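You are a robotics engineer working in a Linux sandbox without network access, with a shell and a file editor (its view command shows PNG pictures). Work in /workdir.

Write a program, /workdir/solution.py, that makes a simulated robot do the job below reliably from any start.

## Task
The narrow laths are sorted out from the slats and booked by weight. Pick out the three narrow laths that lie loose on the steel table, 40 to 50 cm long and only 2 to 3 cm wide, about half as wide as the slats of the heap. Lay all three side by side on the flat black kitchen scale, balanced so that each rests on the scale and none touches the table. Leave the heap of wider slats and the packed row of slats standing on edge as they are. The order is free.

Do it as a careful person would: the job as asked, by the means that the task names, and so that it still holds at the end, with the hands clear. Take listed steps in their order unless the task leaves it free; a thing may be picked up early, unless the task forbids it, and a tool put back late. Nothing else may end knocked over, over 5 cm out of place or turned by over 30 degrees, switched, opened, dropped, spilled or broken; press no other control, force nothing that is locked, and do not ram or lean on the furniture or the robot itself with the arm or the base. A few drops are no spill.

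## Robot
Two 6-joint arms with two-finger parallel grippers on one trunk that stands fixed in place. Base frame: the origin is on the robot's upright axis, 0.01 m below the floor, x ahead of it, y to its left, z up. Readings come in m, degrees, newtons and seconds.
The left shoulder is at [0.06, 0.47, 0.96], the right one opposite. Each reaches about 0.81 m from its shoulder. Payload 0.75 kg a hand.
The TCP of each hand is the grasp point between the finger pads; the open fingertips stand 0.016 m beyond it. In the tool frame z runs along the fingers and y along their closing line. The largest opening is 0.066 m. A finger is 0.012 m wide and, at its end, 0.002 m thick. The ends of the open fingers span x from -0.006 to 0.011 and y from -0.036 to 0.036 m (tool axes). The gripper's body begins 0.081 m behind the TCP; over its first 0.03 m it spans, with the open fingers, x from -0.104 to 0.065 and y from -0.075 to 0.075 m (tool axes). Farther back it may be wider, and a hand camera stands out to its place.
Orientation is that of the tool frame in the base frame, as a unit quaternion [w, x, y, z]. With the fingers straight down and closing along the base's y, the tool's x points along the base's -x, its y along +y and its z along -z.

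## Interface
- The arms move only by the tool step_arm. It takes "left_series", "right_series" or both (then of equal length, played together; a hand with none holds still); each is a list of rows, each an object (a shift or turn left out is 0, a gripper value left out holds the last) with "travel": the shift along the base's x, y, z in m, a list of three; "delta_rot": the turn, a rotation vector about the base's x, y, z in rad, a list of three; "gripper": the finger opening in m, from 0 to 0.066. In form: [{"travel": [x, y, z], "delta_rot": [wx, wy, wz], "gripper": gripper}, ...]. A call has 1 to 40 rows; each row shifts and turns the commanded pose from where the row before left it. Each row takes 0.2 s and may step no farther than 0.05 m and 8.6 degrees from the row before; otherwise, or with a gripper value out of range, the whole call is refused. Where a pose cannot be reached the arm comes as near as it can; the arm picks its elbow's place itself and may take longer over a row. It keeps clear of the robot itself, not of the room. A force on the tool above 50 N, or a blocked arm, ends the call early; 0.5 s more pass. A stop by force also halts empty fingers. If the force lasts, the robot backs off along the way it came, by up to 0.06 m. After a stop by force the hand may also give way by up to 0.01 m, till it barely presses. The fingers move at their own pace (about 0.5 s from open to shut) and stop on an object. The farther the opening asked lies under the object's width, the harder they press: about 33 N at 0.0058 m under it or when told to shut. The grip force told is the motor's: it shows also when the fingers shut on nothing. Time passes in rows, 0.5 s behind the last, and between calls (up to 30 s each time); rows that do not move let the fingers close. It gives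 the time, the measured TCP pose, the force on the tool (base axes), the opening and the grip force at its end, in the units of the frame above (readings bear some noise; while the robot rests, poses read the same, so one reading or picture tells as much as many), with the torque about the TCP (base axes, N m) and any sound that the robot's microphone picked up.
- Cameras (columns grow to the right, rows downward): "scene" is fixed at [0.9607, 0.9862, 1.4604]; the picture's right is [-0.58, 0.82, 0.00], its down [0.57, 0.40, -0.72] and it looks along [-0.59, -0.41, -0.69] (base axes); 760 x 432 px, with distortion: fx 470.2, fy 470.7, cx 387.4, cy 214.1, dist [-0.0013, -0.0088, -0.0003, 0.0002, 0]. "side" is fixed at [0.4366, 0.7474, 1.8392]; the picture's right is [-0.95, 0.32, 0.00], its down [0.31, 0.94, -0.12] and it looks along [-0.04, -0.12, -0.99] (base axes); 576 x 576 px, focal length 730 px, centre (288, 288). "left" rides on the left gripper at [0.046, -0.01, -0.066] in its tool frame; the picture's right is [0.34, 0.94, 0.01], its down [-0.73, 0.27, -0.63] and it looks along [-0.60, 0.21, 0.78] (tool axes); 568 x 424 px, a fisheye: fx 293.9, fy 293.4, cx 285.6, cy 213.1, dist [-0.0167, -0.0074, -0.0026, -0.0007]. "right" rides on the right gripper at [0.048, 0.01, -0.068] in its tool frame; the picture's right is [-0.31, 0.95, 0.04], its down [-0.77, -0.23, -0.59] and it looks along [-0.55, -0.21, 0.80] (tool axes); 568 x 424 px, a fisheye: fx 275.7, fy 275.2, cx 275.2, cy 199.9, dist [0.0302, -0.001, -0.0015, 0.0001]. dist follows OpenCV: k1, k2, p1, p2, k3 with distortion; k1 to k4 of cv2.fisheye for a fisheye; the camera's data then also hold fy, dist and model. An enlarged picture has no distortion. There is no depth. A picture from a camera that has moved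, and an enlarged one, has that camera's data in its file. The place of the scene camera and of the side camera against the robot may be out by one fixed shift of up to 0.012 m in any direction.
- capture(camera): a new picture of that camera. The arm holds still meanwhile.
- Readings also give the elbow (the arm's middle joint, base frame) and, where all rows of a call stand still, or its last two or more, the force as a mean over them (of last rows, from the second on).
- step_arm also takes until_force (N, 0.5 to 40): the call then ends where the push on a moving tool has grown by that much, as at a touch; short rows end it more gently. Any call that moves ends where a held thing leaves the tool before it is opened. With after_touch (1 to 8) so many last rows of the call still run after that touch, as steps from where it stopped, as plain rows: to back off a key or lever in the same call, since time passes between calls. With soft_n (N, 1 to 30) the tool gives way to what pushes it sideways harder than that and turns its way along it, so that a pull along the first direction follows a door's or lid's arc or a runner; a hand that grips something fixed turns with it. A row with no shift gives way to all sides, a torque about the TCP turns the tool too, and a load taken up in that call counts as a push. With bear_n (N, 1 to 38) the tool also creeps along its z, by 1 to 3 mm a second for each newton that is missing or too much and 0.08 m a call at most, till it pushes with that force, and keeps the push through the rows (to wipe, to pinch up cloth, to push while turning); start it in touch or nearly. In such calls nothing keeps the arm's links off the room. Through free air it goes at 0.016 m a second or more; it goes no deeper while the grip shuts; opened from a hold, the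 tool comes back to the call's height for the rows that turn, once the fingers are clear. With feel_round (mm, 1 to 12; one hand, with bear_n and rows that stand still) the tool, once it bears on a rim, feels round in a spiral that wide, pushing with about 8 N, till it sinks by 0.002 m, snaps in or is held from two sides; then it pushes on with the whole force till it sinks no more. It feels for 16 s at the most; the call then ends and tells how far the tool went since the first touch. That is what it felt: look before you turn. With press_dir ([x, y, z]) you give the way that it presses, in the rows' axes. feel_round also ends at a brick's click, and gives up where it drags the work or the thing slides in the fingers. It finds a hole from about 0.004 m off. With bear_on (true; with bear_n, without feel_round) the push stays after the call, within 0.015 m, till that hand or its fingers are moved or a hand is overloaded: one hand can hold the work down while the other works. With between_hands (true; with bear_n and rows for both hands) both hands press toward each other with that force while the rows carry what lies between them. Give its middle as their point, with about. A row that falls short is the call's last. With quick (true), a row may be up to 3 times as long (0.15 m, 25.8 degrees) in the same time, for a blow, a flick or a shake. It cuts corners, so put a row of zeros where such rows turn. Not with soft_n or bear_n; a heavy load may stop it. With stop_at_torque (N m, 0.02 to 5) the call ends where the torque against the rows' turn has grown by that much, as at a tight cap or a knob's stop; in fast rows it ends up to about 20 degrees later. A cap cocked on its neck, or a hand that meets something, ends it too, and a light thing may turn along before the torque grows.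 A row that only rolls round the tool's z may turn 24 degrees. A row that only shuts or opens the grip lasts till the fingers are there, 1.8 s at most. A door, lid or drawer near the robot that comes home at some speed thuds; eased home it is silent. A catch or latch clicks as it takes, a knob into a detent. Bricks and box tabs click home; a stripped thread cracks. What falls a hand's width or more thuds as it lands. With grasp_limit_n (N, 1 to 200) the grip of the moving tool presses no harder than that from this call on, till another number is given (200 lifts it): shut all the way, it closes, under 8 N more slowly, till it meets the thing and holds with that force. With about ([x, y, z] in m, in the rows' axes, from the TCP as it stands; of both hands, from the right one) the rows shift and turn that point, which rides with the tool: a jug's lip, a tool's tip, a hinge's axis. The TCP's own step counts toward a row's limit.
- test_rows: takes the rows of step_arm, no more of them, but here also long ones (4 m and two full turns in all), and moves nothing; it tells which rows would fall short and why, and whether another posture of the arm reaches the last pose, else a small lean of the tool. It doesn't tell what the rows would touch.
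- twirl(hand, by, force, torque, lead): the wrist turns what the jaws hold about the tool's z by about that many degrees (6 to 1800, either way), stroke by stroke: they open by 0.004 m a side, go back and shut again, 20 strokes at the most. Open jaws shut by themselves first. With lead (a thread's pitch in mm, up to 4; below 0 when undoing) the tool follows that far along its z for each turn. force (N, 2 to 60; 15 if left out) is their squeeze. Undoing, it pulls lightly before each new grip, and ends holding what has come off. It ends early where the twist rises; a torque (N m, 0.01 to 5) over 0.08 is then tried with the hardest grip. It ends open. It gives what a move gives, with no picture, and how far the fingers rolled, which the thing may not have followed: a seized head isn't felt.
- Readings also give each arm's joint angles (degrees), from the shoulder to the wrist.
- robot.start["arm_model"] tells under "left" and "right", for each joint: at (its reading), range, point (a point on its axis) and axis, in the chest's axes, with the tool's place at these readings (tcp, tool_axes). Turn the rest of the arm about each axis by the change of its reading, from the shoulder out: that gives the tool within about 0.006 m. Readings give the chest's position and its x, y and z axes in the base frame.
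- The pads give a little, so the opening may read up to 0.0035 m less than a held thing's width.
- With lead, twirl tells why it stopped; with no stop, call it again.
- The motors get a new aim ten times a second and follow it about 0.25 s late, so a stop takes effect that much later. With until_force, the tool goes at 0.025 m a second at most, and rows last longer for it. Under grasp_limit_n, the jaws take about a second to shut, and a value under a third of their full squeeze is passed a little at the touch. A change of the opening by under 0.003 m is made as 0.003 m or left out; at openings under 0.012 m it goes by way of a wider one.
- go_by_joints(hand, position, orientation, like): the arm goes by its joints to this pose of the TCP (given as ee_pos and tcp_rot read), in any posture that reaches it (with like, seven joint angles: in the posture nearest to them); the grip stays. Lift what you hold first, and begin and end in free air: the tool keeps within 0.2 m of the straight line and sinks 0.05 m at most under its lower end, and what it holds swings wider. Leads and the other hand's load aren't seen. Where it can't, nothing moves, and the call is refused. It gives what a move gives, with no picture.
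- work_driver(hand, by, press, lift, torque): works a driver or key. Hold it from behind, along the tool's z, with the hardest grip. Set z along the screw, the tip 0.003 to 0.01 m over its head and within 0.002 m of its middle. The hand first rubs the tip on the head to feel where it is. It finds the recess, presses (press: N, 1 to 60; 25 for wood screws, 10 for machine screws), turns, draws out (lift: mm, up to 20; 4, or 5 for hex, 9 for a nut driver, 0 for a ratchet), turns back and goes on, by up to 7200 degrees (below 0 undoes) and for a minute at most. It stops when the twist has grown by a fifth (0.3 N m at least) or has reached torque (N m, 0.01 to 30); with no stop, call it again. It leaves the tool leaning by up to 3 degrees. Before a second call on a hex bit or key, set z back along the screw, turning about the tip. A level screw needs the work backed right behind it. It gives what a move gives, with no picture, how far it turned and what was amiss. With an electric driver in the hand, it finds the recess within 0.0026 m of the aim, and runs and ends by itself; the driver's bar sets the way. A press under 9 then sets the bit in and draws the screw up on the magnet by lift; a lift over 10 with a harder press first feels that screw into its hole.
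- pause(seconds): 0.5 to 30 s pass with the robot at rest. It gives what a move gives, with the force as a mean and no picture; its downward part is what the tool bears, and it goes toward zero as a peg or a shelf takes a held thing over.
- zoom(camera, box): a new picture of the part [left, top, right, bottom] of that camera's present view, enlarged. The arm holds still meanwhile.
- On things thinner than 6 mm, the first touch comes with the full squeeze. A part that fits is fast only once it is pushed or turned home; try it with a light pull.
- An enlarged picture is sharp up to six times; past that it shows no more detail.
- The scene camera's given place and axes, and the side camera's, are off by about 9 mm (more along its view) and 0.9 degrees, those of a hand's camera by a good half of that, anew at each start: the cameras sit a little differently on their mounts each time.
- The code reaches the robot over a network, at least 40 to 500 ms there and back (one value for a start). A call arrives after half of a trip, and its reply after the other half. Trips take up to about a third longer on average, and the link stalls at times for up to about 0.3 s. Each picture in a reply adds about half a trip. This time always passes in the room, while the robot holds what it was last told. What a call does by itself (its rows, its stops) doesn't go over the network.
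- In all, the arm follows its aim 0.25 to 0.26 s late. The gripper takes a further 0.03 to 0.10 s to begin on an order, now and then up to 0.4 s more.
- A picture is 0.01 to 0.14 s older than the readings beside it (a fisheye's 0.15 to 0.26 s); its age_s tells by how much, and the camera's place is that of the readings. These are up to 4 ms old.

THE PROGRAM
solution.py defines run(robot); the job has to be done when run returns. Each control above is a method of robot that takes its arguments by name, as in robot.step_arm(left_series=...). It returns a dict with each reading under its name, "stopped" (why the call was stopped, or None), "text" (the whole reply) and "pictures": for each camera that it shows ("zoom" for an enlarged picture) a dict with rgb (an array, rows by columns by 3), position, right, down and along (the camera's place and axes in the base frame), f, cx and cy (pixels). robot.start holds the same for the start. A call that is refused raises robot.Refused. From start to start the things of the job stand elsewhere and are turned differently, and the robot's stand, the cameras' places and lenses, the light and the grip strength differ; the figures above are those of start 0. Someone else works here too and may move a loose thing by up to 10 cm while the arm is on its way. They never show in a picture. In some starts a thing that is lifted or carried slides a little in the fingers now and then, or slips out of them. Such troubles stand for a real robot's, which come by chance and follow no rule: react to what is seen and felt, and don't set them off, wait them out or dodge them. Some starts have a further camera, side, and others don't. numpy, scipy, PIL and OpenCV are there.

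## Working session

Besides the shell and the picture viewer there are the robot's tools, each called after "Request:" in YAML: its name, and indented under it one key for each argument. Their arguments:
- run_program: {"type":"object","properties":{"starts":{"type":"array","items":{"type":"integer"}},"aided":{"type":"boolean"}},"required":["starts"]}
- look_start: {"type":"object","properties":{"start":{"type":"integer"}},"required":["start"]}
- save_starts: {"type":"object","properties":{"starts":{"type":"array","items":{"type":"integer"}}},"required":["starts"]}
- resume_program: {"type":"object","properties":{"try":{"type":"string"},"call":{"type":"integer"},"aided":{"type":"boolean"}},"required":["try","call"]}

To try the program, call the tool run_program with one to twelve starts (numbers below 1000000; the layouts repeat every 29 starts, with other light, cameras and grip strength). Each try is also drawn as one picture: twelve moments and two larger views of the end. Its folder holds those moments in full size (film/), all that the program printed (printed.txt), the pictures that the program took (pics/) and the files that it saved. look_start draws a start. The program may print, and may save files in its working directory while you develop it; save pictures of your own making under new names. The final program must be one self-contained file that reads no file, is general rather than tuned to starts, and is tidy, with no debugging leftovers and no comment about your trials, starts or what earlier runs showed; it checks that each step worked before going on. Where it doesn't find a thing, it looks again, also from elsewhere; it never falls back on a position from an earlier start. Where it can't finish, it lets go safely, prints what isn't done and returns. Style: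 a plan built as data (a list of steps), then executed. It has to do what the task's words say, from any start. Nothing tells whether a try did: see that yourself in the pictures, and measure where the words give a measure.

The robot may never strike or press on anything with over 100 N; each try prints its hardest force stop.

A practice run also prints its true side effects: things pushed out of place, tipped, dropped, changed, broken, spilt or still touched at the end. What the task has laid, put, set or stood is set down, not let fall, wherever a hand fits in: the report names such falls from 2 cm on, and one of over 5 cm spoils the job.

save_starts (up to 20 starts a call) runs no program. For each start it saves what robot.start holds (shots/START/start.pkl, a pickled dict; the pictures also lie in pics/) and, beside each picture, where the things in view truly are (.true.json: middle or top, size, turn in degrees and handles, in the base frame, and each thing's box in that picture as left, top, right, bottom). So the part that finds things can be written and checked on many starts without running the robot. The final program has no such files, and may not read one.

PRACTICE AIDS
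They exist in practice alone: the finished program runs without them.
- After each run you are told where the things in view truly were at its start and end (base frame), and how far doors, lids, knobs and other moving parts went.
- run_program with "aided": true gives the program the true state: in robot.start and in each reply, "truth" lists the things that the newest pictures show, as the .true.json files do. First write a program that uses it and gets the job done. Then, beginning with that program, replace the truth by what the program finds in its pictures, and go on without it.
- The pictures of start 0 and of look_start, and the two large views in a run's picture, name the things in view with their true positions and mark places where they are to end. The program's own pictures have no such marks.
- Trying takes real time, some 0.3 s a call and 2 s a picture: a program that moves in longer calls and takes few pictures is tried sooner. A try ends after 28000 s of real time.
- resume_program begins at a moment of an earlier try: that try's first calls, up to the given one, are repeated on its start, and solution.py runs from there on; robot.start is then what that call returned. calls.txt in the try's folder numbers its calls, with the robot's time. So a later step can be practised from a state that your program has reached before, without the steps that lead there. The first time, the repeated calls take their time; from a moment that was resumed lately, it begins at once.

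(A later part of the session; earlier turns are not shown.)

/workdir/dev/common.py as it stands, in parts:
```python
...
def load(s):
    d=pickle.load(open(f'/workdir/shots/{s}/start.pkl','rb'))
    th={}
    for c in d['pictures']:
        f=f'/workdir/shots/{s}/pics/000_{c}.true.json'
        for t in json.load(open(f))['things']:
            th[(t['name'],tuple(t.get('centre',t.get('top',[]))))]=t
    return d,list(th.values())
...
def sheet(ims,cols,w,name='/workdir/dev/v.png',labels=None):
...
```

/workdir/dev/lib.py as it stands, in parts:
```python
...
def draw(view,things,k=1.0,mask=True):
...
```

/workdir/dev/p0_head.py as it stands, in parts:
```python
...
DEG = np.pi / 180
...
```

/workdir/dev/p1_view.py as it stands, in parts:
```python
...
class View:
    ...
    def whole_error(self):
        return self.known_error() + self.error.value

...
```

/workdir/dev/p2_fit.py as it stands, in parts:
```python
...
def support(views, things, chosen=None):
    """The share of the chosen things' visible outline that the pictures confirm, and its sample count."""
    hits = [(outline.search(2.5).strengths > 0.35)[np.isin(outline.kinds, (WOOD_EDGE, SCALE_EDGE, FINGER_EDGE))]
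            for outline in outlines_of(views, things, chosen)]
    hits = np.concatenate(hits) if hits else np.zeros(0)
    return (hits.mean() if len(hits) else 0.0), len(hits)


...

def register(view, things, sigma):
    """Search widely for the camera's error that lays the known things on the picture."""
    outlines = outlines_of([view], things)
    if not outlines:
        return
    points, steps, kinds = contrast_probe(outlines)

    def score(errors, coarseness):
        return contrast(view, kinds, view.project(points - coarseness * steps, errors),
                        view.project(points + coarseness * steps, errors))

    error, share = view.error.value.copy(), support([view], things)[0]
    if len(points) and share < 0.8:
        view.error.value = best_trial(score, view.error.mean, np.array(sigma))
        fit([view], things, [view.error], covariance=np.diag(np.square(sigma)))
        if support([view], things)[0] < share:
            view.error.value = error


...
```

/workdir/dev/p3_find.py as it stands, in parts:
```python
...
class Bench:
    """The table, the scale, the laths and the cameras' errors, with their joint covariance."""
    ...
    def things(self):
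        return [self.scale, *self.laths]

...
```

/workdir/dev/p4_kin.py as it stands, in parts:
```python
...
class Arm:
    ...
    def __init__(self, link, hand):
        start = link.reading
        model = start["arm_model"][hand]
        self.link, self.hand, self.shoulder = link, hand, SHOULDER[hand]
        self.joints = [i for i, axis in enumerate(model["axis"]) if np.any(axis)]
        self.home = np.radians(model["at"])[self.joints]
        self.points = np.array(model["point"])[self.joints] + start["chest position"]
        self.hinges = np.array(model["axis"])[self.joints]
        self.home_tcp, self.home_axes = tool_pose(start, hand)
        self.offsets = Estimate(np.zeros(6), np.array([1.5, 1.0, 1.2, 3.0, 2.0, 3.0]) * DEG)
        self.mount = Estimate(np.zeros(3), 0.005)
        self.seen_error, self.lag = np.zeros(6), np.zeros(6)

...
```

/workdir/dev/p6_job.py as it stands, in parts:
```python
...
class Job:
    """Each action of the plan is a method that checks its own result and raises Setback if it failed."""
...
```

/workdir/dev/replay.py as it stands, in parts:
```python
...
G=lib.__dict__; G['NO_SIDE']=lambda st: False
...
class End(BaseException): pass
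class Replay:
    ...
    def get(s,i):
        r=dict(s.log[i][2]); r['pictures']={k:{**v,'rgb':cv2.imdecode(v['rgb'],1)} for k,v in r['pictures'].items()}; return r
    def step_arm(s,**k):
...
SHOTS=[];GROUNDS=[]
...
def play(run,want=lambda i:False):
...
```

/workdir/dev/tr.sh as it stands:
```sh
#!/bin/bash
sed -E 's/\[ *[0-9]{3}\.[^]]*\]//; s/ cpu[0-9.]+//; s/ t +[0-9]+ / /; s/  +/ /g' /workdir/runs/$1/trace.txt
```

Request:
run_program:
  starts: [40,41,42,43,44,45,47,53]
  aided: true

```text
start 40: the program ran to its end; ended at 260 s after 209 calls; force stops 0; side effects: none; picture: runs/008_start40/film.png
truly, at the start (base frame, m): narrow lath middle [0.589, 0.213, 0.794], turned -1.0 degrees; kitchen scale middle [0.613, 0.074, 0.791], turned -94.0 degrees; narrow lath middle [0.606, -0.075, 0.794], turned 2.0 degrees; narrow lath middle [0.583, -0.124, 0.791], turned 2.0 degrees; short wooden slat middle [0.405, 0.728, 0.909], turned 15.0 degrees; short wide slat middle [0.424, 0.676, 0.896], turned 15.0 degrees; stacked slat middle [0.49, 0.687, 0.86], turned 2.0 degrees; stacked slat middle [0.495, 0.706, 0.86], turned 2.0 degrees; stacked slat middle [0.481, 0.803, 0.86], turned 2.0 degrees; stacked slat middle [0.496, 0.784, 0.86], turned 2.0 degrees; stacked slat middle [0.504, 0.765, 0.86], turned 2.0 degrees; stacked slat middle [0.515, 0.727, 0.86], turned 2.0 degrees; stacked slat middle [0.493, 0.822, 0.86], turned 2.0 degrees; stacked slat middle [0.517, 0.746, 0.86], turned 2.0 degrees; stacked slat middle [0.491, 0.842, 0.86], turned 2.0 degrees; stacked slat middle [0.502, 0.629, 0.86], turned 2.0 degrees
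truly, at the end (base frame, m): narrow lath middle [0.61, 0.142, 0.811], turned -4.0 degrees; kitchen scale middle [0.613, 0.074, 0.791], turned -94.0 degrees; narrow lath middle [0.598, 0.1, 0.812], turned -5.0 degrees; narrow lath middle [0.555, 0.058, 0.809], turned -4.0 degrees; stacked slat middle [0.489, 0.431, 0.861], turned 2.0 degrees; stacked slat middle [0.479, 0.391, 0.86], turned 2.0 degrees; stacked slat middle [0.496, 0.49, 0.861], turned 2.0 degrees; stacked slat middle [0.499, 0.451, 0.861], turned 2.0 degrees; stacked slat middle [0.5, 0.471, 0.861], turned 2.0 degrees; short wide slat middle [0.424, 0.676, 0.896], turned 15.0 degrees; stacked slat middle [0.505, 0.412, 0.861], turned 2.0 degrees; stacked slat middle [0.499, 0.372, 0.861], turned 2.0 degrees; stacked slat middle [0.495, 0.352, 0.862], turned 2.0 degrees; stacked slat middle [0.519, 0.53, 0.861], turned 2.0 degrees; stacked slat middle [0.516, 0.55, 0.86], turned 2.0 degrees; short wooden slat middle [0.405, 0.728, 0.909], turned 15.0 degrees
truly, parts that move: kitchen scale tare button slides from 0 (shut) to 2 (open) mm: -0 at the start, -0 to -0 on the way, -0 at the end
NO SIDE
Setback at release: the lath is not where it was expected
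The three laths lie side by side on the scale.

start 41: the program ran to its end; ended at 248 s after 162 calls; force stops 0; side effects: none; picture: runs/008_start41/film.png
truly, at the start (base frame, m): narrow lath middle [0.568, 0.125, 0.79], turned 10.0 degrees; kitchen scale middle [0.57, -0.036, 0.788], turned -89.0 degrees; narrow lath middle [0.558, -0.164, 0.791], turned -4.0 degrees; narrow lath middle [0.53, -0.226, 0.788], turned -1.0 degrees; short wooden slat middle [0.39, 0.634, 0.906], turned 12.0 degrees; short wide slat middle [0.407, 0.581, 0.893], turned 12.0 degrees; stacked slat middle [0.47, 0.705, 0.857], turned -1.0 degrees; stacked slat middle [0.484, 0.686, 0.857], turned -1.0 degrees; stacked slat middle [0.483, 0.724, 0.857], turned -1.0 degrees; stacked slat middle [0.491, 0.666, 0.857], turned -1.0 degrees; stacked slat middle [0.481, 0.744, 0.857], turned -1.0 degrees; stacked slat middle [0.48, 0.608, 0.857], turned -1.0 degrees; stacked slat middle [0.474, 0.589, 0.857], turned -1.0 degrees; stacked slat middle [0.503, 0.647, 0.857], turned -1.0 degrees; stacked slat middle [0.5, 0.628, 0.857], turned -1.0 degrees; stacked slat middle [0.504, 0.569, 0.857], turned -1.0 degrees
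truly, at the end (base frame, m): narrow lath middle [0.552, 0.028, 0.808], turned 0.0 degrees; kitchen scale middle [0.57, -0.036, 0.788], turned -89.0 degrees; narrow lath middle [0.55, -0.01, 0.809], turned 0.0 degrees; narrow lath middle [0.521, -0.055, 0.806], turned 2.0 degrees; short wide slat middle [0.407, 0.581, 0.893], turned 12.0 degrees; short wooden slat middle [0.39, 0.634, 0.906], turned 12.0 degrees; stacked slat middle [0.479, 0.491, 0.857], turned -1.0 degrees; stacked slat middle [0.471, 0.393, 0.858], turned -1.0 degrees; stacked slat middle [0.485, 0.511, 0.857], turned -1.0 degrees; stacked slat middle [0.483, 0.531, 0.857], turned -1.0 degrees; stacked slat middle [0.494, 0.451, 0.857], turned -1.0 degrees; stacked slat middle [0.474, 0.373, 0.858], turned -1.0 degrees; stacked slat middle [0.496, 0.431, 0.858], turned -1.0 degrees; stacked slat middle [0.472, 0.353, 0.858], turned -1.0 degrees; stacked slat middle [0.462, 0.334, 0.858], turned -1.0 degrees; stacked slat middle [0.509, 0.471, 0.857], turned -1.0 degrees
truly, parts that move: kitchen scale tare button slides from 0 (shut) to 2 (open) mm: -0 at the start, -0 to -0 on the way, -0 at the end
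The three laths lie side by side on the scale.

start 42: the program ran to its end; ended at 231 s after 201 calls; force stops 0; side effects: none; picture: runs/008_start42/film.png
truly, at the start (base frame, m): narrow lath middle [0.573, 0.235, 0.786], turned -1.0 degrees; kitchen scale middle [0.596, 0.083, 0.784], turned -81.0 degrees; narrow lath middle [0.579, -0.04, 0.786], turned 4.0 degrees; narrow lath middle [0.564, -0.101, 0.784], turned 4.0 degrees; short wooden slat middle [0.348, 0.743, 0.902], turned 17.0 degrees; short wide slat middle [0.37, 0.692, 0.889], turned 17.0 degrees; stacked slat middle [0.435, 0.706, 0.853], turned 4.0 degrees; stacked slat middle [0.439, 0.725, 0.853], turned 4.0 degrees; stacked slat middle [0.421, 0.821, 0.853], turned 4.0 degrees; stacked slat middle [0.445, 0.784, 0.853], turned 4.0 degrees; stacked slat middle [0.437, 0.803, 0.853], turned 4.0 degrees; stacked slat middle [0.458, 0.747, 0.853], turned 4.0 degrees; stacked slat middle [0.459, 0.766, 0.853], turned 4.0 degrees; stacked slat middle [0.432, 0.841, 0.853], turned 4.0 degrees; stacked slat middle [0.45, 0.648, 0.853], turned 4.0 degrees; stacked slat middle [0.467, 0.689, 0.853], turned 4.0 degrees
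truly, at the end (base frame, m): narrow lath middle [0.578, 0.145, 0.804], turned 8.0 degrees; kitchen scale middle [0.599, 0.08, 0.784], turned -81.0 degrees; narrow lath middle [0.594, 0.104, 0.804], turned 9.0 degrees; narrow lath middle [0.543, 0.053, 0.802], turned 8.0 degrees; stacked slat middle [0.446, 0.45, 0.853], turned 4.0 degrees; stacked slat middle [0.437, 0.41, 0.853], turned 4.0 degrees; stacked slat middle [0.454, 0.471, 0.854], turned 4.0 degrees; stacked slat middle [0.455, 0.491, 0.854], turned 4.0 degrees; stacked slat middle [0.45, 0.51, 0.854], turned 4.0 degrees; stacked slat middle [0.463, 0.432, 0.853], turned 4.0 degrees; stacked slat middle [0.458, 0.391, 0.853], turned 4.0 degrees; stacked slat middle [0.455, 0.372, 0.854], turned 4.0 degrees; stacked slat middle [0.471, 0.551, 0.853], turned 4.0 degrees; short wide slat middle [0.37, 0.692, 0.889], turned 17.0 degrees; stacked slat middle [0.485, 0.532, 0.853], turned 4.0 degrees; stacked slat middle [0.467, 0.57, 0.853], turned 4.0 degrees
truly, parts that move: kitchen scale tare button slides from 0 (shut) to 2 (open) mm: -0 at the start, -0 to -0 on the way, -0 at the end
The three laths lie side by side on the scale.

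start 43: the program ran to its end; ended at 271 s after 237 calls; force stops 0; side effects: none; picture: runs/008_start43/film.png
truly, at the start (base frame, m): narrow lath middle [0.608, 0.224, 0.784], turned -7.0 degrees; kitchen scale middle [0.619, 0.077, 0.782], turned -90.0 degrees; narrow lath middle [0.595, -0.063, 0.784], turned 2.0 degrees; narrow lath middle [0.584, -0.11, 0.782], turned 1.0 degrees; short wooden slat middle [0.414, 0.743, 0.9], turned 14.0 degrees; short wide slat middle [0.432, 0.691, 0.887], turned 14.0 degrees; stacked slat middle [0.498, 0.702, 0.851], turned 1.0 degrees; stacked slat middle [0.504, 0.721, 0.851], turned 1.0 degrees; stacked slat middle [0.491, 0.817, 0.851], turned 1.0 degrees; stacked slat middle [0.505, 0.798, 0.851], turned 1.0 degrees; stacked slat middle [0.513, 0.779, 0.851], turned 1.0 degrees; stacked slat middle [0.523, 0.741, 0.851], turned 1.0 degrees; stacked slat middle [0.51, 0.644, 0.851], turned 1.0 degrees; stacked slat middle [0.525, 0.761, 0.851], turned 1.0 degrees; stacked slat middle [0.503, 0.837, 0.851], turned 1.0 degrees; stacked slat middle [0.529, 0.683, 0.851], turned 1.0 degrees
truly, at the end (base frame, m): narrow lath middle [0.61, 0.141, 0.802], turned 0.0 degrees; kitchen scale middle [0.619, 0.077, 0.782], turned -90.0 degrees; narrow lath middle [0.617, 0.101, 0.802], turned -1.0 degrees; narrow lath middle [0.558, 0.06, 0.8], turned 0.0 degrees; stacked slat middle [0.485, 0.406, 0.851], turned 1.0 degrees; stacked slat middle [0.495, 0.446, 0.852], turned 1.0 degrees; stacked slat middle [0.505, 0.466, 0.852], turned 1.0 degrees; stacked slat middle [0.503, 0.505, 0.852], turned 1.0 degrees; stacked slat middle [0.506, 0.486, 0.852], turned 1.0 degrees; stacked slat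 middle [0.511, 0.427, 0.851], turned 1.0 degrees; short wide slat middle [0.432, 0.691, 0.887], turned 14.0 degrees; stacked slat middle [0.504, 0.386, 0.852], turned 1.0 degrees; stacked slat middle [0.5, 0.367, 0.852], turned 1.0 degrees; stacked slat middle [0.526, 0.545, 0.851], turned 1.0 degrees; stacked slat middle [0.523, 0.565, 0.851], turned 1.0 degrees; stacked slat middle [0.539, 0.525, 0.851], turned 1.0 degrees
truly, parts that move: kitchen scale tare button slides from 0 (shut) to 2 (open) mm: -0 at the start, -0 to -0 on the way, -0 at the end
The three laths lie side by side on the scale.

start 44: the program ran to its end; ended at 253 s after 203 calls; force stops 0; side effects: none; picture: runs/008_start44/film.png
truly, at the start (base frame, m): narrow lath middle [0.598, 0.262, 0.8], turned -16.0 degrees; kitchen scale middle [0.613, 0.095, 0.798], turned -80.0 degrees; narrow lath middle [0.617, -0.035, 0.8], turned 6.0 degrees; narrow lath middle [0.588, -0.089, 0.798], turned 3.0 degrees; short wooden slat middle [0.386, 0.758, 0.916], turned 16.0 degrees; short wide slat middle [0.406, 0.707, 0.903], turned 16.0 degrees; stacked slat middle [0.472, 0.72, 0.867], turned 3.0 degrees; stacked slat middle [0.476, 0.739, 0.867], turned 3.0 degrees; stacked slat middle [0.46, 0.835, 0.867], turned 3.0 degrees; stacked slat middle [0.475, 0.816, 0.867], turned 3.0 degrees; stacked slat middle [0.483, 0.798, 0.867], turned 3.0 degrees; stacked slat middle [0.495, 0.76, 0.867], turned 3.0 degrees; stacked slat middle [0.497, 0.779, 0.867], turned 3.0 degrees; stacked slat middle [0.471, 0.855, 0.867], turned 3.0 degrees; stacked slat middle [0.486, 0.662, 0.867], turned 3.0 degrees; stacked slat middle [0.504, 0.702, 0.867], turned 3.0 degrees
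truly, at the end (base frame, m): narrow lath middle [0.569, 0.182, 0.818], turned 12.0 degrees; kitchen scale middle [0.595, 0.118, 0.798], turned -78.0 degrees; narrow lath middle [0.59, 0.142, 0.818], turned 11.0 degrees; narrow lath middle [0.539, 0.09, 0.816], turned 12.0 degrees; stacked slat middle [0.469, 0.424, 0.867], turned 3.0 degrees; stacked slat middle [0.478, 0.464, 0.868], turned 3.0 degrees; stacked slat middle [0.487, 0.484, 0.868], turned 3.0 degrees; stacked slat middle [0.488, 0.504, 0.868], turned 3.0 degrees; stacked slat middle [0.483, 0.523, 0.868], turned 3.0 degrees; stacked slat middle [0.495, 0.445, 0.867], turned 3.0 degrees; stacked slat middle [0.49, 0.405, 0.868], turned 3.0 degrees; stacked slat middle [0.486, 0.385, 0.868], turned 3.0 degrees; short wide slat middle [0.406, 0.707, 0.903], turned 16.0 degrees; stacked slat middle [0.505, 0.564, 0.867], turned 3.0 degrees; stacked slat middle [0.502, 0.584, 0.867], turned 3.0 degrees; stacked slat middle [0.519, 0.545, 0.867], turned 3.0 degrees
truly, parts that move: kitchen scale tare button slides from 0 (shut) to 2 (open) mm: -0 at the start, -0 to -0 on the way, -0 at the end
The three laths lie side by side on the scale.

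start 45: the program ran to its end; ended at 1130 s after 735 calls; force stops 0; side effects: none; picture: runs/008_start45/film.png
truly, at the start (base frame, m): narrow lath middle [0.56, 0.222, 0.798], turned 17.0 degrees; kitchen scale middle [0.592, 0.062, 0.796], turned -99.0 degrees; narrow lath middle [0.563, -0.078, 0.798], turned 1.0 degrees; narrow lath middle [0.542, -0.127, 0.796], turned 2.0 degrees; wood splinter middle [0.484, 0.145, 0.789], turned -46.0 degrees; stacked slat middle [0.481, 0.332, 0.865], turned 2.0 degrees; stacked slat middle [0.456, 0.351, 0.866], turned 2.0 degrees; kitchen scale tare button middle [0.499, 0.021, 0.806], slid to -0.0 (shut 0.0, open 0.002); stacked slat middle [0.46, 0.37, 0.866], turned 2.0 degrees; stacked slat middle [0.44, 0.389, 0.865], turned 2.0 degrees; stacked slat middle [0.484, 0.332, 0.813], turned 2.0 degrees; stacked slat middle [0.467, 0.41, 0.865], turned 2.0 degrees; stacked slat middle [0.478, 0.37, 0.813], turned 2.0 degrees; stacked slat middle [0.458, 0.39, 0.813], turned 2.0 degrees; stacked slat middle [0.451, 0.43, 0.866], turned 2.0 degrees; stacked slat middle [0.46, 0.45, 0.866], turned 2.0 degrees
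truly, at the end (base frame, m): narrow lath middle [0.56, 0.219, 0.798], turned 17.0 degrees; kitchen scale middle [0.592, 0.062, 0.796], turned -99.0 degrees; narrow lath middle [0.538, -0.063, 0.798], turned -1.0 degrees; narrow lath middle [0.543, -0.129, 0.796], turned 2.0 degrees; stacked slat middle [0.451, 0.43, 0.866], turned 2.0 degrees; stacked slat middle [0.458, 0.489, 0.866], turned 2.0 degrees; stacked slat middle [0.44, 0.389, 0.865], turned 2.0 degrees; stacked slat middle [0.46, 0.45, 0.866], turned 2.0 degrees; stacked slat middle [0.462, 0.469, 0.866], turned 2.0 degrees; stacked slat middle [0.467, 0.41, 0.865], turned 2.0 degrees; stacked slat middle [0.46, 0.37, 0.866], turned 2.0 degrees; short wide slat middle [0.386, 0.674, 0.901], turned 14.0 degrees; stacked slat middle [0.481, 0.528, 0.865], turned 2.0 degrees; stacked slat middle [0.456, 0.351, 0.866], turned 2.0 degrees; stacked slat middle [0.478, 0.548, 0.865], turned 2.0 degrees; stacked slat middle [0.494, 0.509, 0.865], turned 2.0 degrees
truly, parts that move: kitchen scale tare button slides from 0 (shut) to 2 (open) mm: -0 at the start, -0 to -0 on the way, -0 at the end
NO SIDE
Setback at hover: the lath is not where it was expected
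Setback at hover: the lath is not where it was expected
Setback at lift: the lath is not where it was expected
Setback at straddle: the lath is not where it was expected
Setback at lift: the lath is not where it was expected
Setback at lift: the lath is not where it was expected
Setback at lift: the lath is not where it was expected
Setback at hover: the lath is not where it was expected
Setback at lift: the lath is not where it was expected
Setback at carry: the lath is not where it was expected
Setback at carry: the lath is not where it was expected
Setback at carry: the lath is not where it was expected
Setback at carry: the lath is not where it was expected
Not done: 3 of the laths not laid on the scale

start 47: the program ran to its end; ended at 277 s after 201 calls; force stops 0; side effects: none; picture: runs/008_start47/film.png
truly, at the start (base frame, m): narrow lath middle [0.556, 0.248, 0.796], turned 21.0 degrees; kitchen scale middle [0.599, 0.099, 0.794], turned -82.0 degrees; narrow lath middle [0.572, -0.04, 0.796], turned 3.0 degrees; narrow lath middle [0.556, -0.1, 0.794], turned 3.0 degrees; short wooden slat middle [0.361, 0.749, 0.912], turned 16.0 degrees; short wide slat middle [0.381, 0.697, 0.899], turned 16.0 degrees; stacked slat middle [0.447, 0.709, 0.863], turned 3.0 degrees; stacked slat middle [0.452, 0.729, 0.863], turned 3.0 degrees; stacked slat middle [0.436, 0.825, 0.863], turned 3.0 degrees; stacked slat middle [0.452, 0.806, 0.863], turned 3.0 degrees; stacked slat middle [0.459, 0.787, 0.863], turned 3.0 degrees; stacked slat middle [0.471, 0.749, 0.863], turned 3.0 degrees; stacked slat middle [0.473, 0.769, 0.863], turned 3.0 degrees; stacked slat middle [0.448, 0.845, 0.863], turned 3.0 degrees; stacked slat middle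 [0.461, 0.652, 0.863], turned 3.0 degrees; stacked slat middle [0.445, 0.864, 0.863], turned 3.0 degrees
truly, at the end (base frame, m): narrow lath middle [0.578, 0.169, 0.814], turned 6.0 degrees; kitchen scale middle [0.599, 0.099, 0.794], turned -82.0 degrees; narrow lath middle [0.595, 0.125, 0.814], turned 8.0 degrees; narrow lath middle [0.54, 0.073, 0.812], turned 8.0 degrees; stacked slat middle [0.442, 0.413, 0.863], turned 3.0 degrees; stacked slat middle [0.451, 0.454, 0.864], turned 3.0 degrees; stacked slat middle [0.46, 0.474, 0.864], turned 3.0 degrees; stacked slat middle [0.461, 0.494, 0.864], turned 3.0 degrees; stacked slat middle [0.457, 0.513, 0.864], turned 3.0 degrees; stacked slat middle [0.468, 0.435, 0.863], turned 3.0 degrees; stacked slat middle [0.462, 0.394, 0.864], turned 3.0 degrees; stacked slat middle [0.459, 0.375, 0.864], turned 3.0 degrees; stacked slat middle [0.479, 0.553, 0.863], turned 3.0 degrees; short wide slat middle [0.381, 0.697, 0.899], turned 16.0 degrees; stacked slat middle [0.493, 0.534, 0.863], turned 3.0 degrees; stacked slat middle [0.476, 0.573, 0.863], turned 3.0 degrees
truly, parts that move: kitchen scale tare button slides from 0 (shut) to 2 (open) mm: -0 at the start, -0 to -0 on the way, -0 at the end
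The three laths lie side by side on the scale.

start 53: the program ran to its end; ended at 408 s after 292 calls; force stops 0; side effects: none; picture: runs/008_start53/film.png
truly, at the start (base frame, m): narrow lath middle [0.586, 0.266, 0.797], turned 20.0 degrees; kitchen scale middle [0.599, 0.125, 0.795], turned -76.0 degrees; narrow lath middle [0.591, -0.029, 0.798], turned 4.0 degrees; narrow lath middle [0.562, -0.078, 0.795], turned 2.0 degrees; short wooden slat middle [0.377, 0.773, 0.913], turned 15.0 degrees; short wide slat middle [0.396, 0.721, 0.9], turned 15.0 degrees; stacked slat middle [0.462, 0.732, 0.864], turned 2.0 degrees; stacked slat middle [0.467, 0.752, 0.864], turned 2.0 degrees; stacked slat middle [0.452, 0.848, 0.864], turned 2.0 degrees; stacked slat middle [0.475, 0.81, 0.864], turned 2.0 degrees; stacked slat middle [0.467, 0.829, 0.864], turned 2.0 degrees; stacked slat middle [0.486, 0.772, 0.864], turned 2.0 degrees; stacked slat middle [0.475, 0.675, 0.864], turned 2.0 degrees; stacked slat middle [0.488, 0.792, 0.864], turned 2.0 degrees; stacked slat middle [0.493, 0.714, 0.864], turned 2.0 degrees; stacked slat middle [0.49, 0.694, 0.864], turned 2.0 degrees
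truly, at the end (base frame, m): narrow lath middle [0.563, 0.189, 0.815], turned 13.0 degrees; kitchen scale middle [0.599, 0.125, 0.795], turned -76.0 degrees; narrow lath middle [0.591, 0.153, 0.816], turned 12.0 degrees; narrow lath middle [0.594, 0.107, 0.813], turned 14.0 degrees; stacked slat middle [0.454, 0.437, 0.864], turned 2.0 degrees; stacked slat middle [0.464, 0.477, 0.865], turned 2.0 degrees; stacked slat middle [0.473, 0.497, 0.865], turned 2.0 degrees; stacked slat middle [0.473, 0.417, 0.865], turned 2.0 degrees; stacked slat middle [0.48, 0.458, 0.865], turned 2.0 degrees; stacked slat middle [0.474, 0.517, 0.865], turned 2.0 degrees; stacked slat middle [0.47, 0.398, 0.866], turned 2.0 degrees; stacked slat middle [0.47, 0.536, 0.865], turned 2.0 degrees; stacked slat middle [0.495, 0.38, 0.864], turned 2.0 degrees; stacked slat middle [0.493, 0.576, 0.865], turned 2.0 degrees; stacked slat middle [0.506, 0.557, 0.864], turned 2.0 degrees; stacked slat middle [0.489, 0.596, 0.864], turned 2.0 degrees
truly, parts that move: kitchen scale tare button slides from 0 (shut) to 2 (open) mm: -0 at the start, -0 to -0 on the way, -0 at the end
Setback at carry: the place is no longer free
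The three laths lie side by side on the scale.
```

```bash
cd /workdir/dev; cat > mv.py <<'E'
# when did things move, by truth
import pickle,sys,glob,numpy as np,re
for run in sys.argv[1:]:
    log,_=pickle.load(open(f'/workdir/runs/{run}/rec.pkl','rb')); last={}
    steps=[(int(m.group(2)),m.group(1),m.group(3)) for m in re.finditer(r'^(\w+) +# *(\d+).*?( [ABC] |$)',open(f'/workdir/runs/{run}/trace.txt').read(),re.M)]
    for i,(n,kw,r) in enumerate(log):
        for t in r.get('truth') or []:
            s=t['size']; k='S' if 'scale' in t['name'] else 'C' if s[0]>.46 else 'A' if s[1]<.025 else 'B'
            p=np.array([*t['centre'],t['yaw']/1000]); st=next((x for x in steps if x[0]>=i),(0,'end',''))
            if k in last and (np.abs(p-last[k])[:3].max()>0.0025 or abs(p[3]-last[k][3])>0.0015) and st[2].strip()!=k: print(run,'#',i,st[1],st[2],'moved',k,((p-last[k])*1000).round(0))
            last[k]=p
E
python mv.py 008_start{40,41,42,43,44,47,53}; bash tr.sh 008_start45 | head -24; grep -B2 -A1 -E "GONE|Setback" <(bash tr.sh 008_start40; bash tr.sh 008_start53;  bash tr.sh 008_start44)
```

```text
008_start41 # 137 release  C  moved B [ 1.  3.  0. -1.]
008_start42 # 50 release  A  moved S [ 2. -3.  0.  0.]
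008_start44 # 24 straddle  B  moved S [-18.  23.   0.   2.]
008_start47 # 132 release  B  moved A [-1.  4.  0. -2.]
008_start53 # 175 release  C  moved B [-1.  4.  0. -2.]
NO SIDE
survey # 21 F21 tab-17
 B ( -19 -149 1 8.5) p 0.1 r 0.7 TRUE ( -7 -143 0 10.0) tilt 0
 B (-135 -220 -1 8.3) p-0.2 r 0.6 TRUE ( -7 -143 0 10.0) tilt 0
 C ( -21 193 -0 26.6) p 0.1 r-0.3 TRUE ( -20 -194 1 11.0) tilt 0
 PLAN B right d0.07 p20 r 0 (-139 -134 0 1.5)
 PLAN B left d0.08 p35 r -2 ( -60 -19 18 0.0)
 PLAN B right d0.08 p35 r 7 ( -50 -64 18 0.0)
 PLAN C left d0.04 p25 r 0 ( -60 22 18 0.0)
 GONE scale [(0.08, 12), (0.0, 28)]
 GONE B [(0.0, 91), (0.96, 112)]
 GONE B [(0.93, 76), (0.0, 114)]
 GONE C [(0.0, 0), (0.07, 40)]
hover # 26 F25 r r0.564 z 85 w66.0 tab-18 B ( -15 -140 1 9.5) p 0.1 r 1.8 TRUE ( -7 -143 0 10.0) tilt 0
Setback at hover: the lath is not where it was expected
recover # 26 F 0 r r0.564 z 85 w66.0 tab-18 B ( -15 -140 1 9.5) p 0.1 r 1.8 TRUE ( -7 -143 0 10.0) tilt 0
survey # 58 F22 tab-11
 B ( -27 -152 -0 8.8) p-0.1 r-1.3 TRUE ( -7 -143 0 10.0) tilt 0
 C ( -71 -212 -1 8.6) p-0.1 r-1.5 TRUE ( -20 -194 1 11.0) tilt 0
 A (-111 149 1 26.1) p 0.1 r-0.6 TRUE ( -57 153 1 26.0) tilt 0
 PLAN B right d0.06 p20 r 0 (-147 -137 0 1.8)
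 PLAN B left d0.06 p35 r -2 ( -60 -19 18 0.0)
 PLAN C right d0.08 p35 r 7 ( -60 -63 18 0.0)
 PLAN A left d0.05 p30 r 0 ( -20 22 18 0.0)
carry #184 F29 l r0.500 z 67 w27.5 tab+4 C ( -57 -11 46 0.7) p-0.1 r-1.7 TRUE ( -56 -13 42 1.0) tilt 1
lower #189 F19 l r0.497 z 43 w27.5 tab+4 C ( -57 -11 46 0.7) p-0.1 r-1.7 TRUE ( -57 -19 20 0.0) tilt 3
 GONE C [(1.0, 75), (0.64, 67)]
release #196 F11 l r0.510 z122 w65.5 tab+4 C ( -59 -20 17 0.1) p-0.2 r-0.4 TRUE ( -57 -20 19 0.0) tilt 0
Setback at release: the lath is not where it was expected
recover #196 F 0 l r0.510 z122 w65.5 tab+4 C ( -59 -20 17 0.1) p-0.2 r-0.4 TRUE ( -57 -20 19 0.0) tilt 0
--
lift #203 F11 l r0.531 z 55 w21.2 tab-0 A ( 22 140 36 5.7) p 0.4 r 0.2 TRUE ( 22 141 35 6.0) tilt 0
carry #212 F26 l r0.544 z 56 w21.2 tab-0 A ( -21 66 37 0.1) p 0.0 r-0.6 TRUE ( -20 67 36 0.0) tilt 1
Setback at carry: the place is no longer free
recover #225 F28 l r0.542 z103 w66.0 tab-0 A ( 22 138 0 5.3) p 0.0 r 0.0 TRUE ( 23 139 1 6.0) tilt 0
--
 PLAN A left d0.02 p20 r 0 ( -10 66 18 0.0)
hover # 23 F26 r r0.565 z 92 w66.0 tab-1 B ( -18 -128 0 -4.5) p 0.0 r 0.3 TRUE ( -19 -129 0 -4.0) tilt 0
 GONE scale [(0.11, 19), (0.02, 65), (0.02, 63)]
straddle # 33 F22 r r0.556 z 20 w40.1 tab-1 B ( -8 -155 0 -6.0) p 0.0 r 0.3 TRUE ( -10 -154 0 -6.0) tilt 0
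```

```bash
cd /workdir/dev; cat > t24.py <<'E'
from replay import *
import io,contextlib
def stop(self): raise End()
Job.plan=stop
_ls=Bench.locate_scale
def ls(self,views):
    r=_ls(self,views); SHOTS.extend(('locate',draw(v,self.things)) for v in views if r); return r
Bench.locate_scale=ls
play(sys.argv[1],lambda i:True)
sheet([s[1] for s in SHOTS],3,500,labels=[s[0] for s in SHOTS])
E
python t24.py 008_start45 | cut -c1-150
```

```text
survey   # 21 t   33 cpu3.5 F21 tab-17
     B ( -19 -149   1   8.5) p 0.1 r 0.7 [446.7  29.5  20.7] TRUE (  -7 -143   0  10.0) tilt 0
     B (-135 -220  -1   8.3) p-0.2 r 0.6 [372.1  30.3  14.3] TRUE (  -7 -143   0  10.0) tilt 0
     C ( -21  193  -0  26.6) p 0.1 r-0.3 [572.3  21.5  22.1] TRUE ( -20 -194   1  11.0) tilt 0
```

View /workdir/dev/v.png

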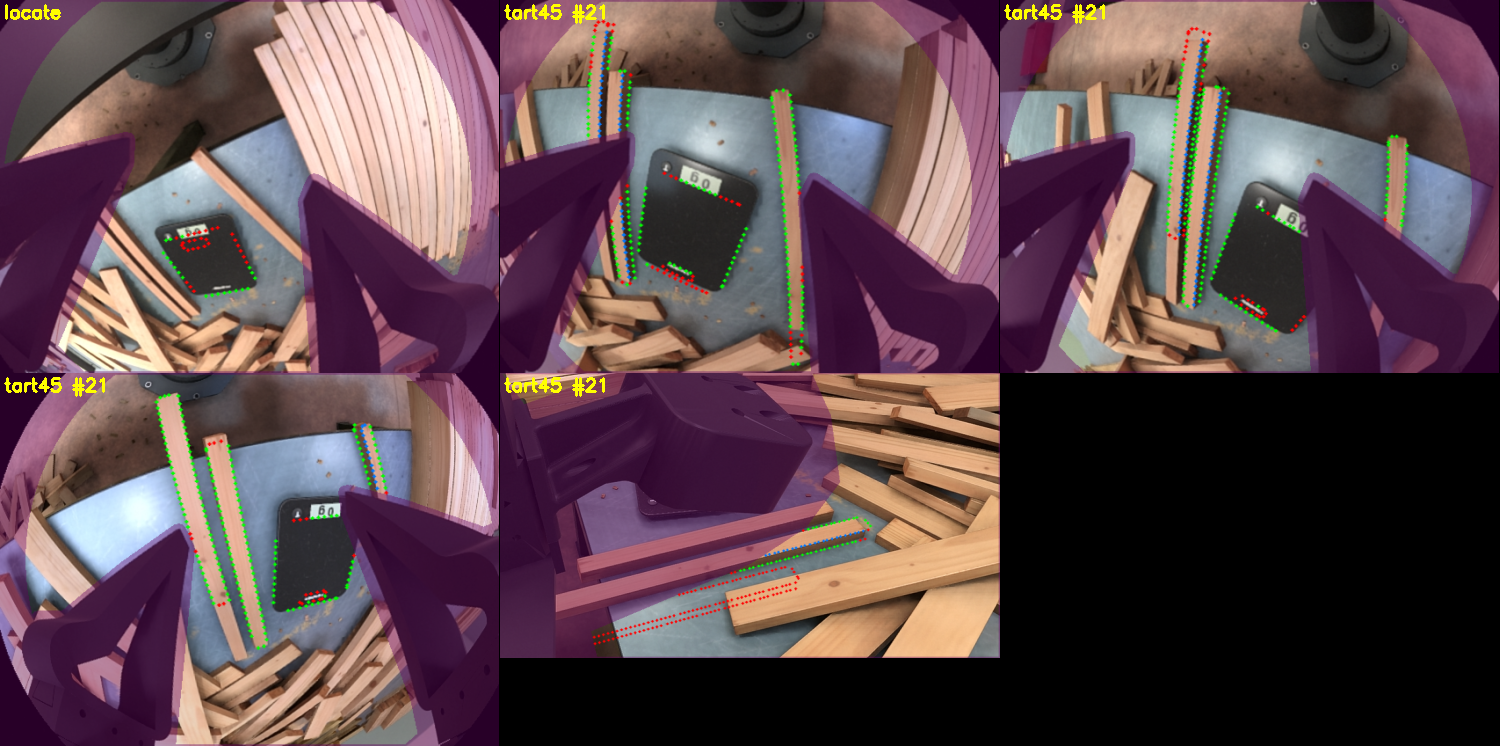

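```bash
cd /workdir/dev; cat > t25.py <<'E'
from replay import *
o=[]
for s in range(40):
    d,th=load(s); p=d['pictures']['scene']; o.append('%d:%s%s'%(s,np.round(p['position'],1).tolist(),'' if 'side' in d['pictures'] else '*'))
print(' '.join(o).replace(', ',','))
def stop(self): raise End()
Job.plan=stop
_r=register
def reg(view,things,sigma):
    a=support([view],things); _r(view,things,sigma); print(type(view).__name__,np.round(a,2),np.round(support([view],things),2),(view.whole_error()*([1000]*3+[1/DEG]*3)).round(1),things[0].value.round(3))
G['register']=reg
play('008_start45')
print(Replay('008_start45').start['pictures']['scene']['position'])
E
python t25.py | cut -c1-1500
```

```text
0:[1.0,1.0,1.5] 1:[1.2,0.4,1.6] 2:[1.1,0.2,1.5] 3:[0.9,-0.5,1.7] 4:[0.6,0.8,1.5] 5:[0.8,-0.5,1.4] 6:[1.0,-0.1,1.5] 7:[1.0,-0.3,1.6] 8:[1.3,0.7,1.6] 9:[1.0,-0.2,1.5] 10:[1.3,0.4,1.5] 11:[1.2,-0.1,1.4] 12:[0.8,0.5,1.4] 13:[1.3,0.5,1.4] 14:[1.2,0.2,1.4] 15:[1.0,-0.4,1.4] 16:[0.7,-0.4,1.5] 17:[1.2,0.0,1.3] 18:[1.0,0.5,1.4] 19:[0.9,0.2,1.4] 20:[1.0,0.3,1.6] 21:[1.1,0.3,1.5] 22:[1.2,-0.1,1.6] 23:[0.8,-0.5,1.4] 24:[1.5,0.4,1.8] 25:[0.8,0.7,1.4] 26:[0.1,-0.1,1.7] 27:[1.0,-0.5,1.3] 28:[0.7,-0.6,1.4] 29:[1.0,0.5,1.7] 30:[0.8,-0.5,1.4] 31:[0.9,0.5,1.5] 32:[0.8,-0.2,1.6] 33:[1.1,0.9,1.7] 34:[1.1,-0.1,1.5] 35:[0.8,-0.6,1.3] 36:[0.6,0.9,1.6] 37:[1.1,-0.2,1.3] 38:[0.8,-0.4,1.5] 39:[1.3,0.1,1.6]
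HandView [ 0. 48.] [ 0.62 47.  ] [ -8.3 -18.1   2.6  -2.1  -2.    1.7] [ 0.67   0.03   0.    -0.105  0.     0.     0.22   0.17   0.018]
HandView [ 0. 43.] [ 0.76 37.  ] [ -0.7 -19.    5.4  -1.2  -2.    2.5] [ 0.67   0.03   0.    -0.105  0.     0.     0.22   0.17   0.018]
HandView [ 0. 40.] [ 0.89 36.  ] [-5.9 -1.8  4.2 -3.6 -9.7  1.7] [ 0.67   0.03   0.    -0.105  0.     0.     0.22   0.17   0.018]
View [0. 0.] [0. 0.] [0. 0. 0. 0. 0. 0.] [ 0.67   0.03   0.    -0.105  0.     0.     0.22   0.17   0.018]
HandView [  0.86 192.  ] [  0.86 192.  ] [ 2.5  2.2 -2.2 -0.6  1.2  0.6] [ 0.65   0.048  0.     2.991 -0.     0.     0.204  0.179  0.018]
HandView [  0.91 213.  ] [  0.91 213.  ] [ 4.9  0.3 -4.1 -0.8  0.7 -0.3] [ 0.65   0.048  0.     2.991 -0.     0.     0.204  0.179  0.018]
HandView [  0.93 210.  ] [  0.93 210.  ] [ 7.5 -6.4 12.5  0.4 -4.   1.7] [ 0.65   0.048  0.     2.991 -0.     0.     0.204  0.179  0.018]
View [ 0.23 97.  ] [  0.27 121.  ] [-3.   6.6 10.   0.7 -0.4  0.7] [ 0.65   0.048  0.     2.991 -0.     0.     0.204  0.179  0.018]
survey   # 21 t   33 cpu3.5 F21 tab-17
     B ( -19 -149   1   8.5) p 0.1 r 0.7 [446.7  29.5  20.7] TRUE (  -7 -143   0  10.0) tilt 0
     B (-135 -220  -1   8.3) p-0.2 r 0.6 [372.1  30.3  14.3] TRUE (  -7 -143   0  10.0) tilt 0
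     C ( -21  193  -0  26.6) p 0.1 r-0.3 [572.3  21.5  22.1] TRUE ( -20 -194   1  11.0) tilt 0

[ 0.3332 -0.5829  1.3489]
```

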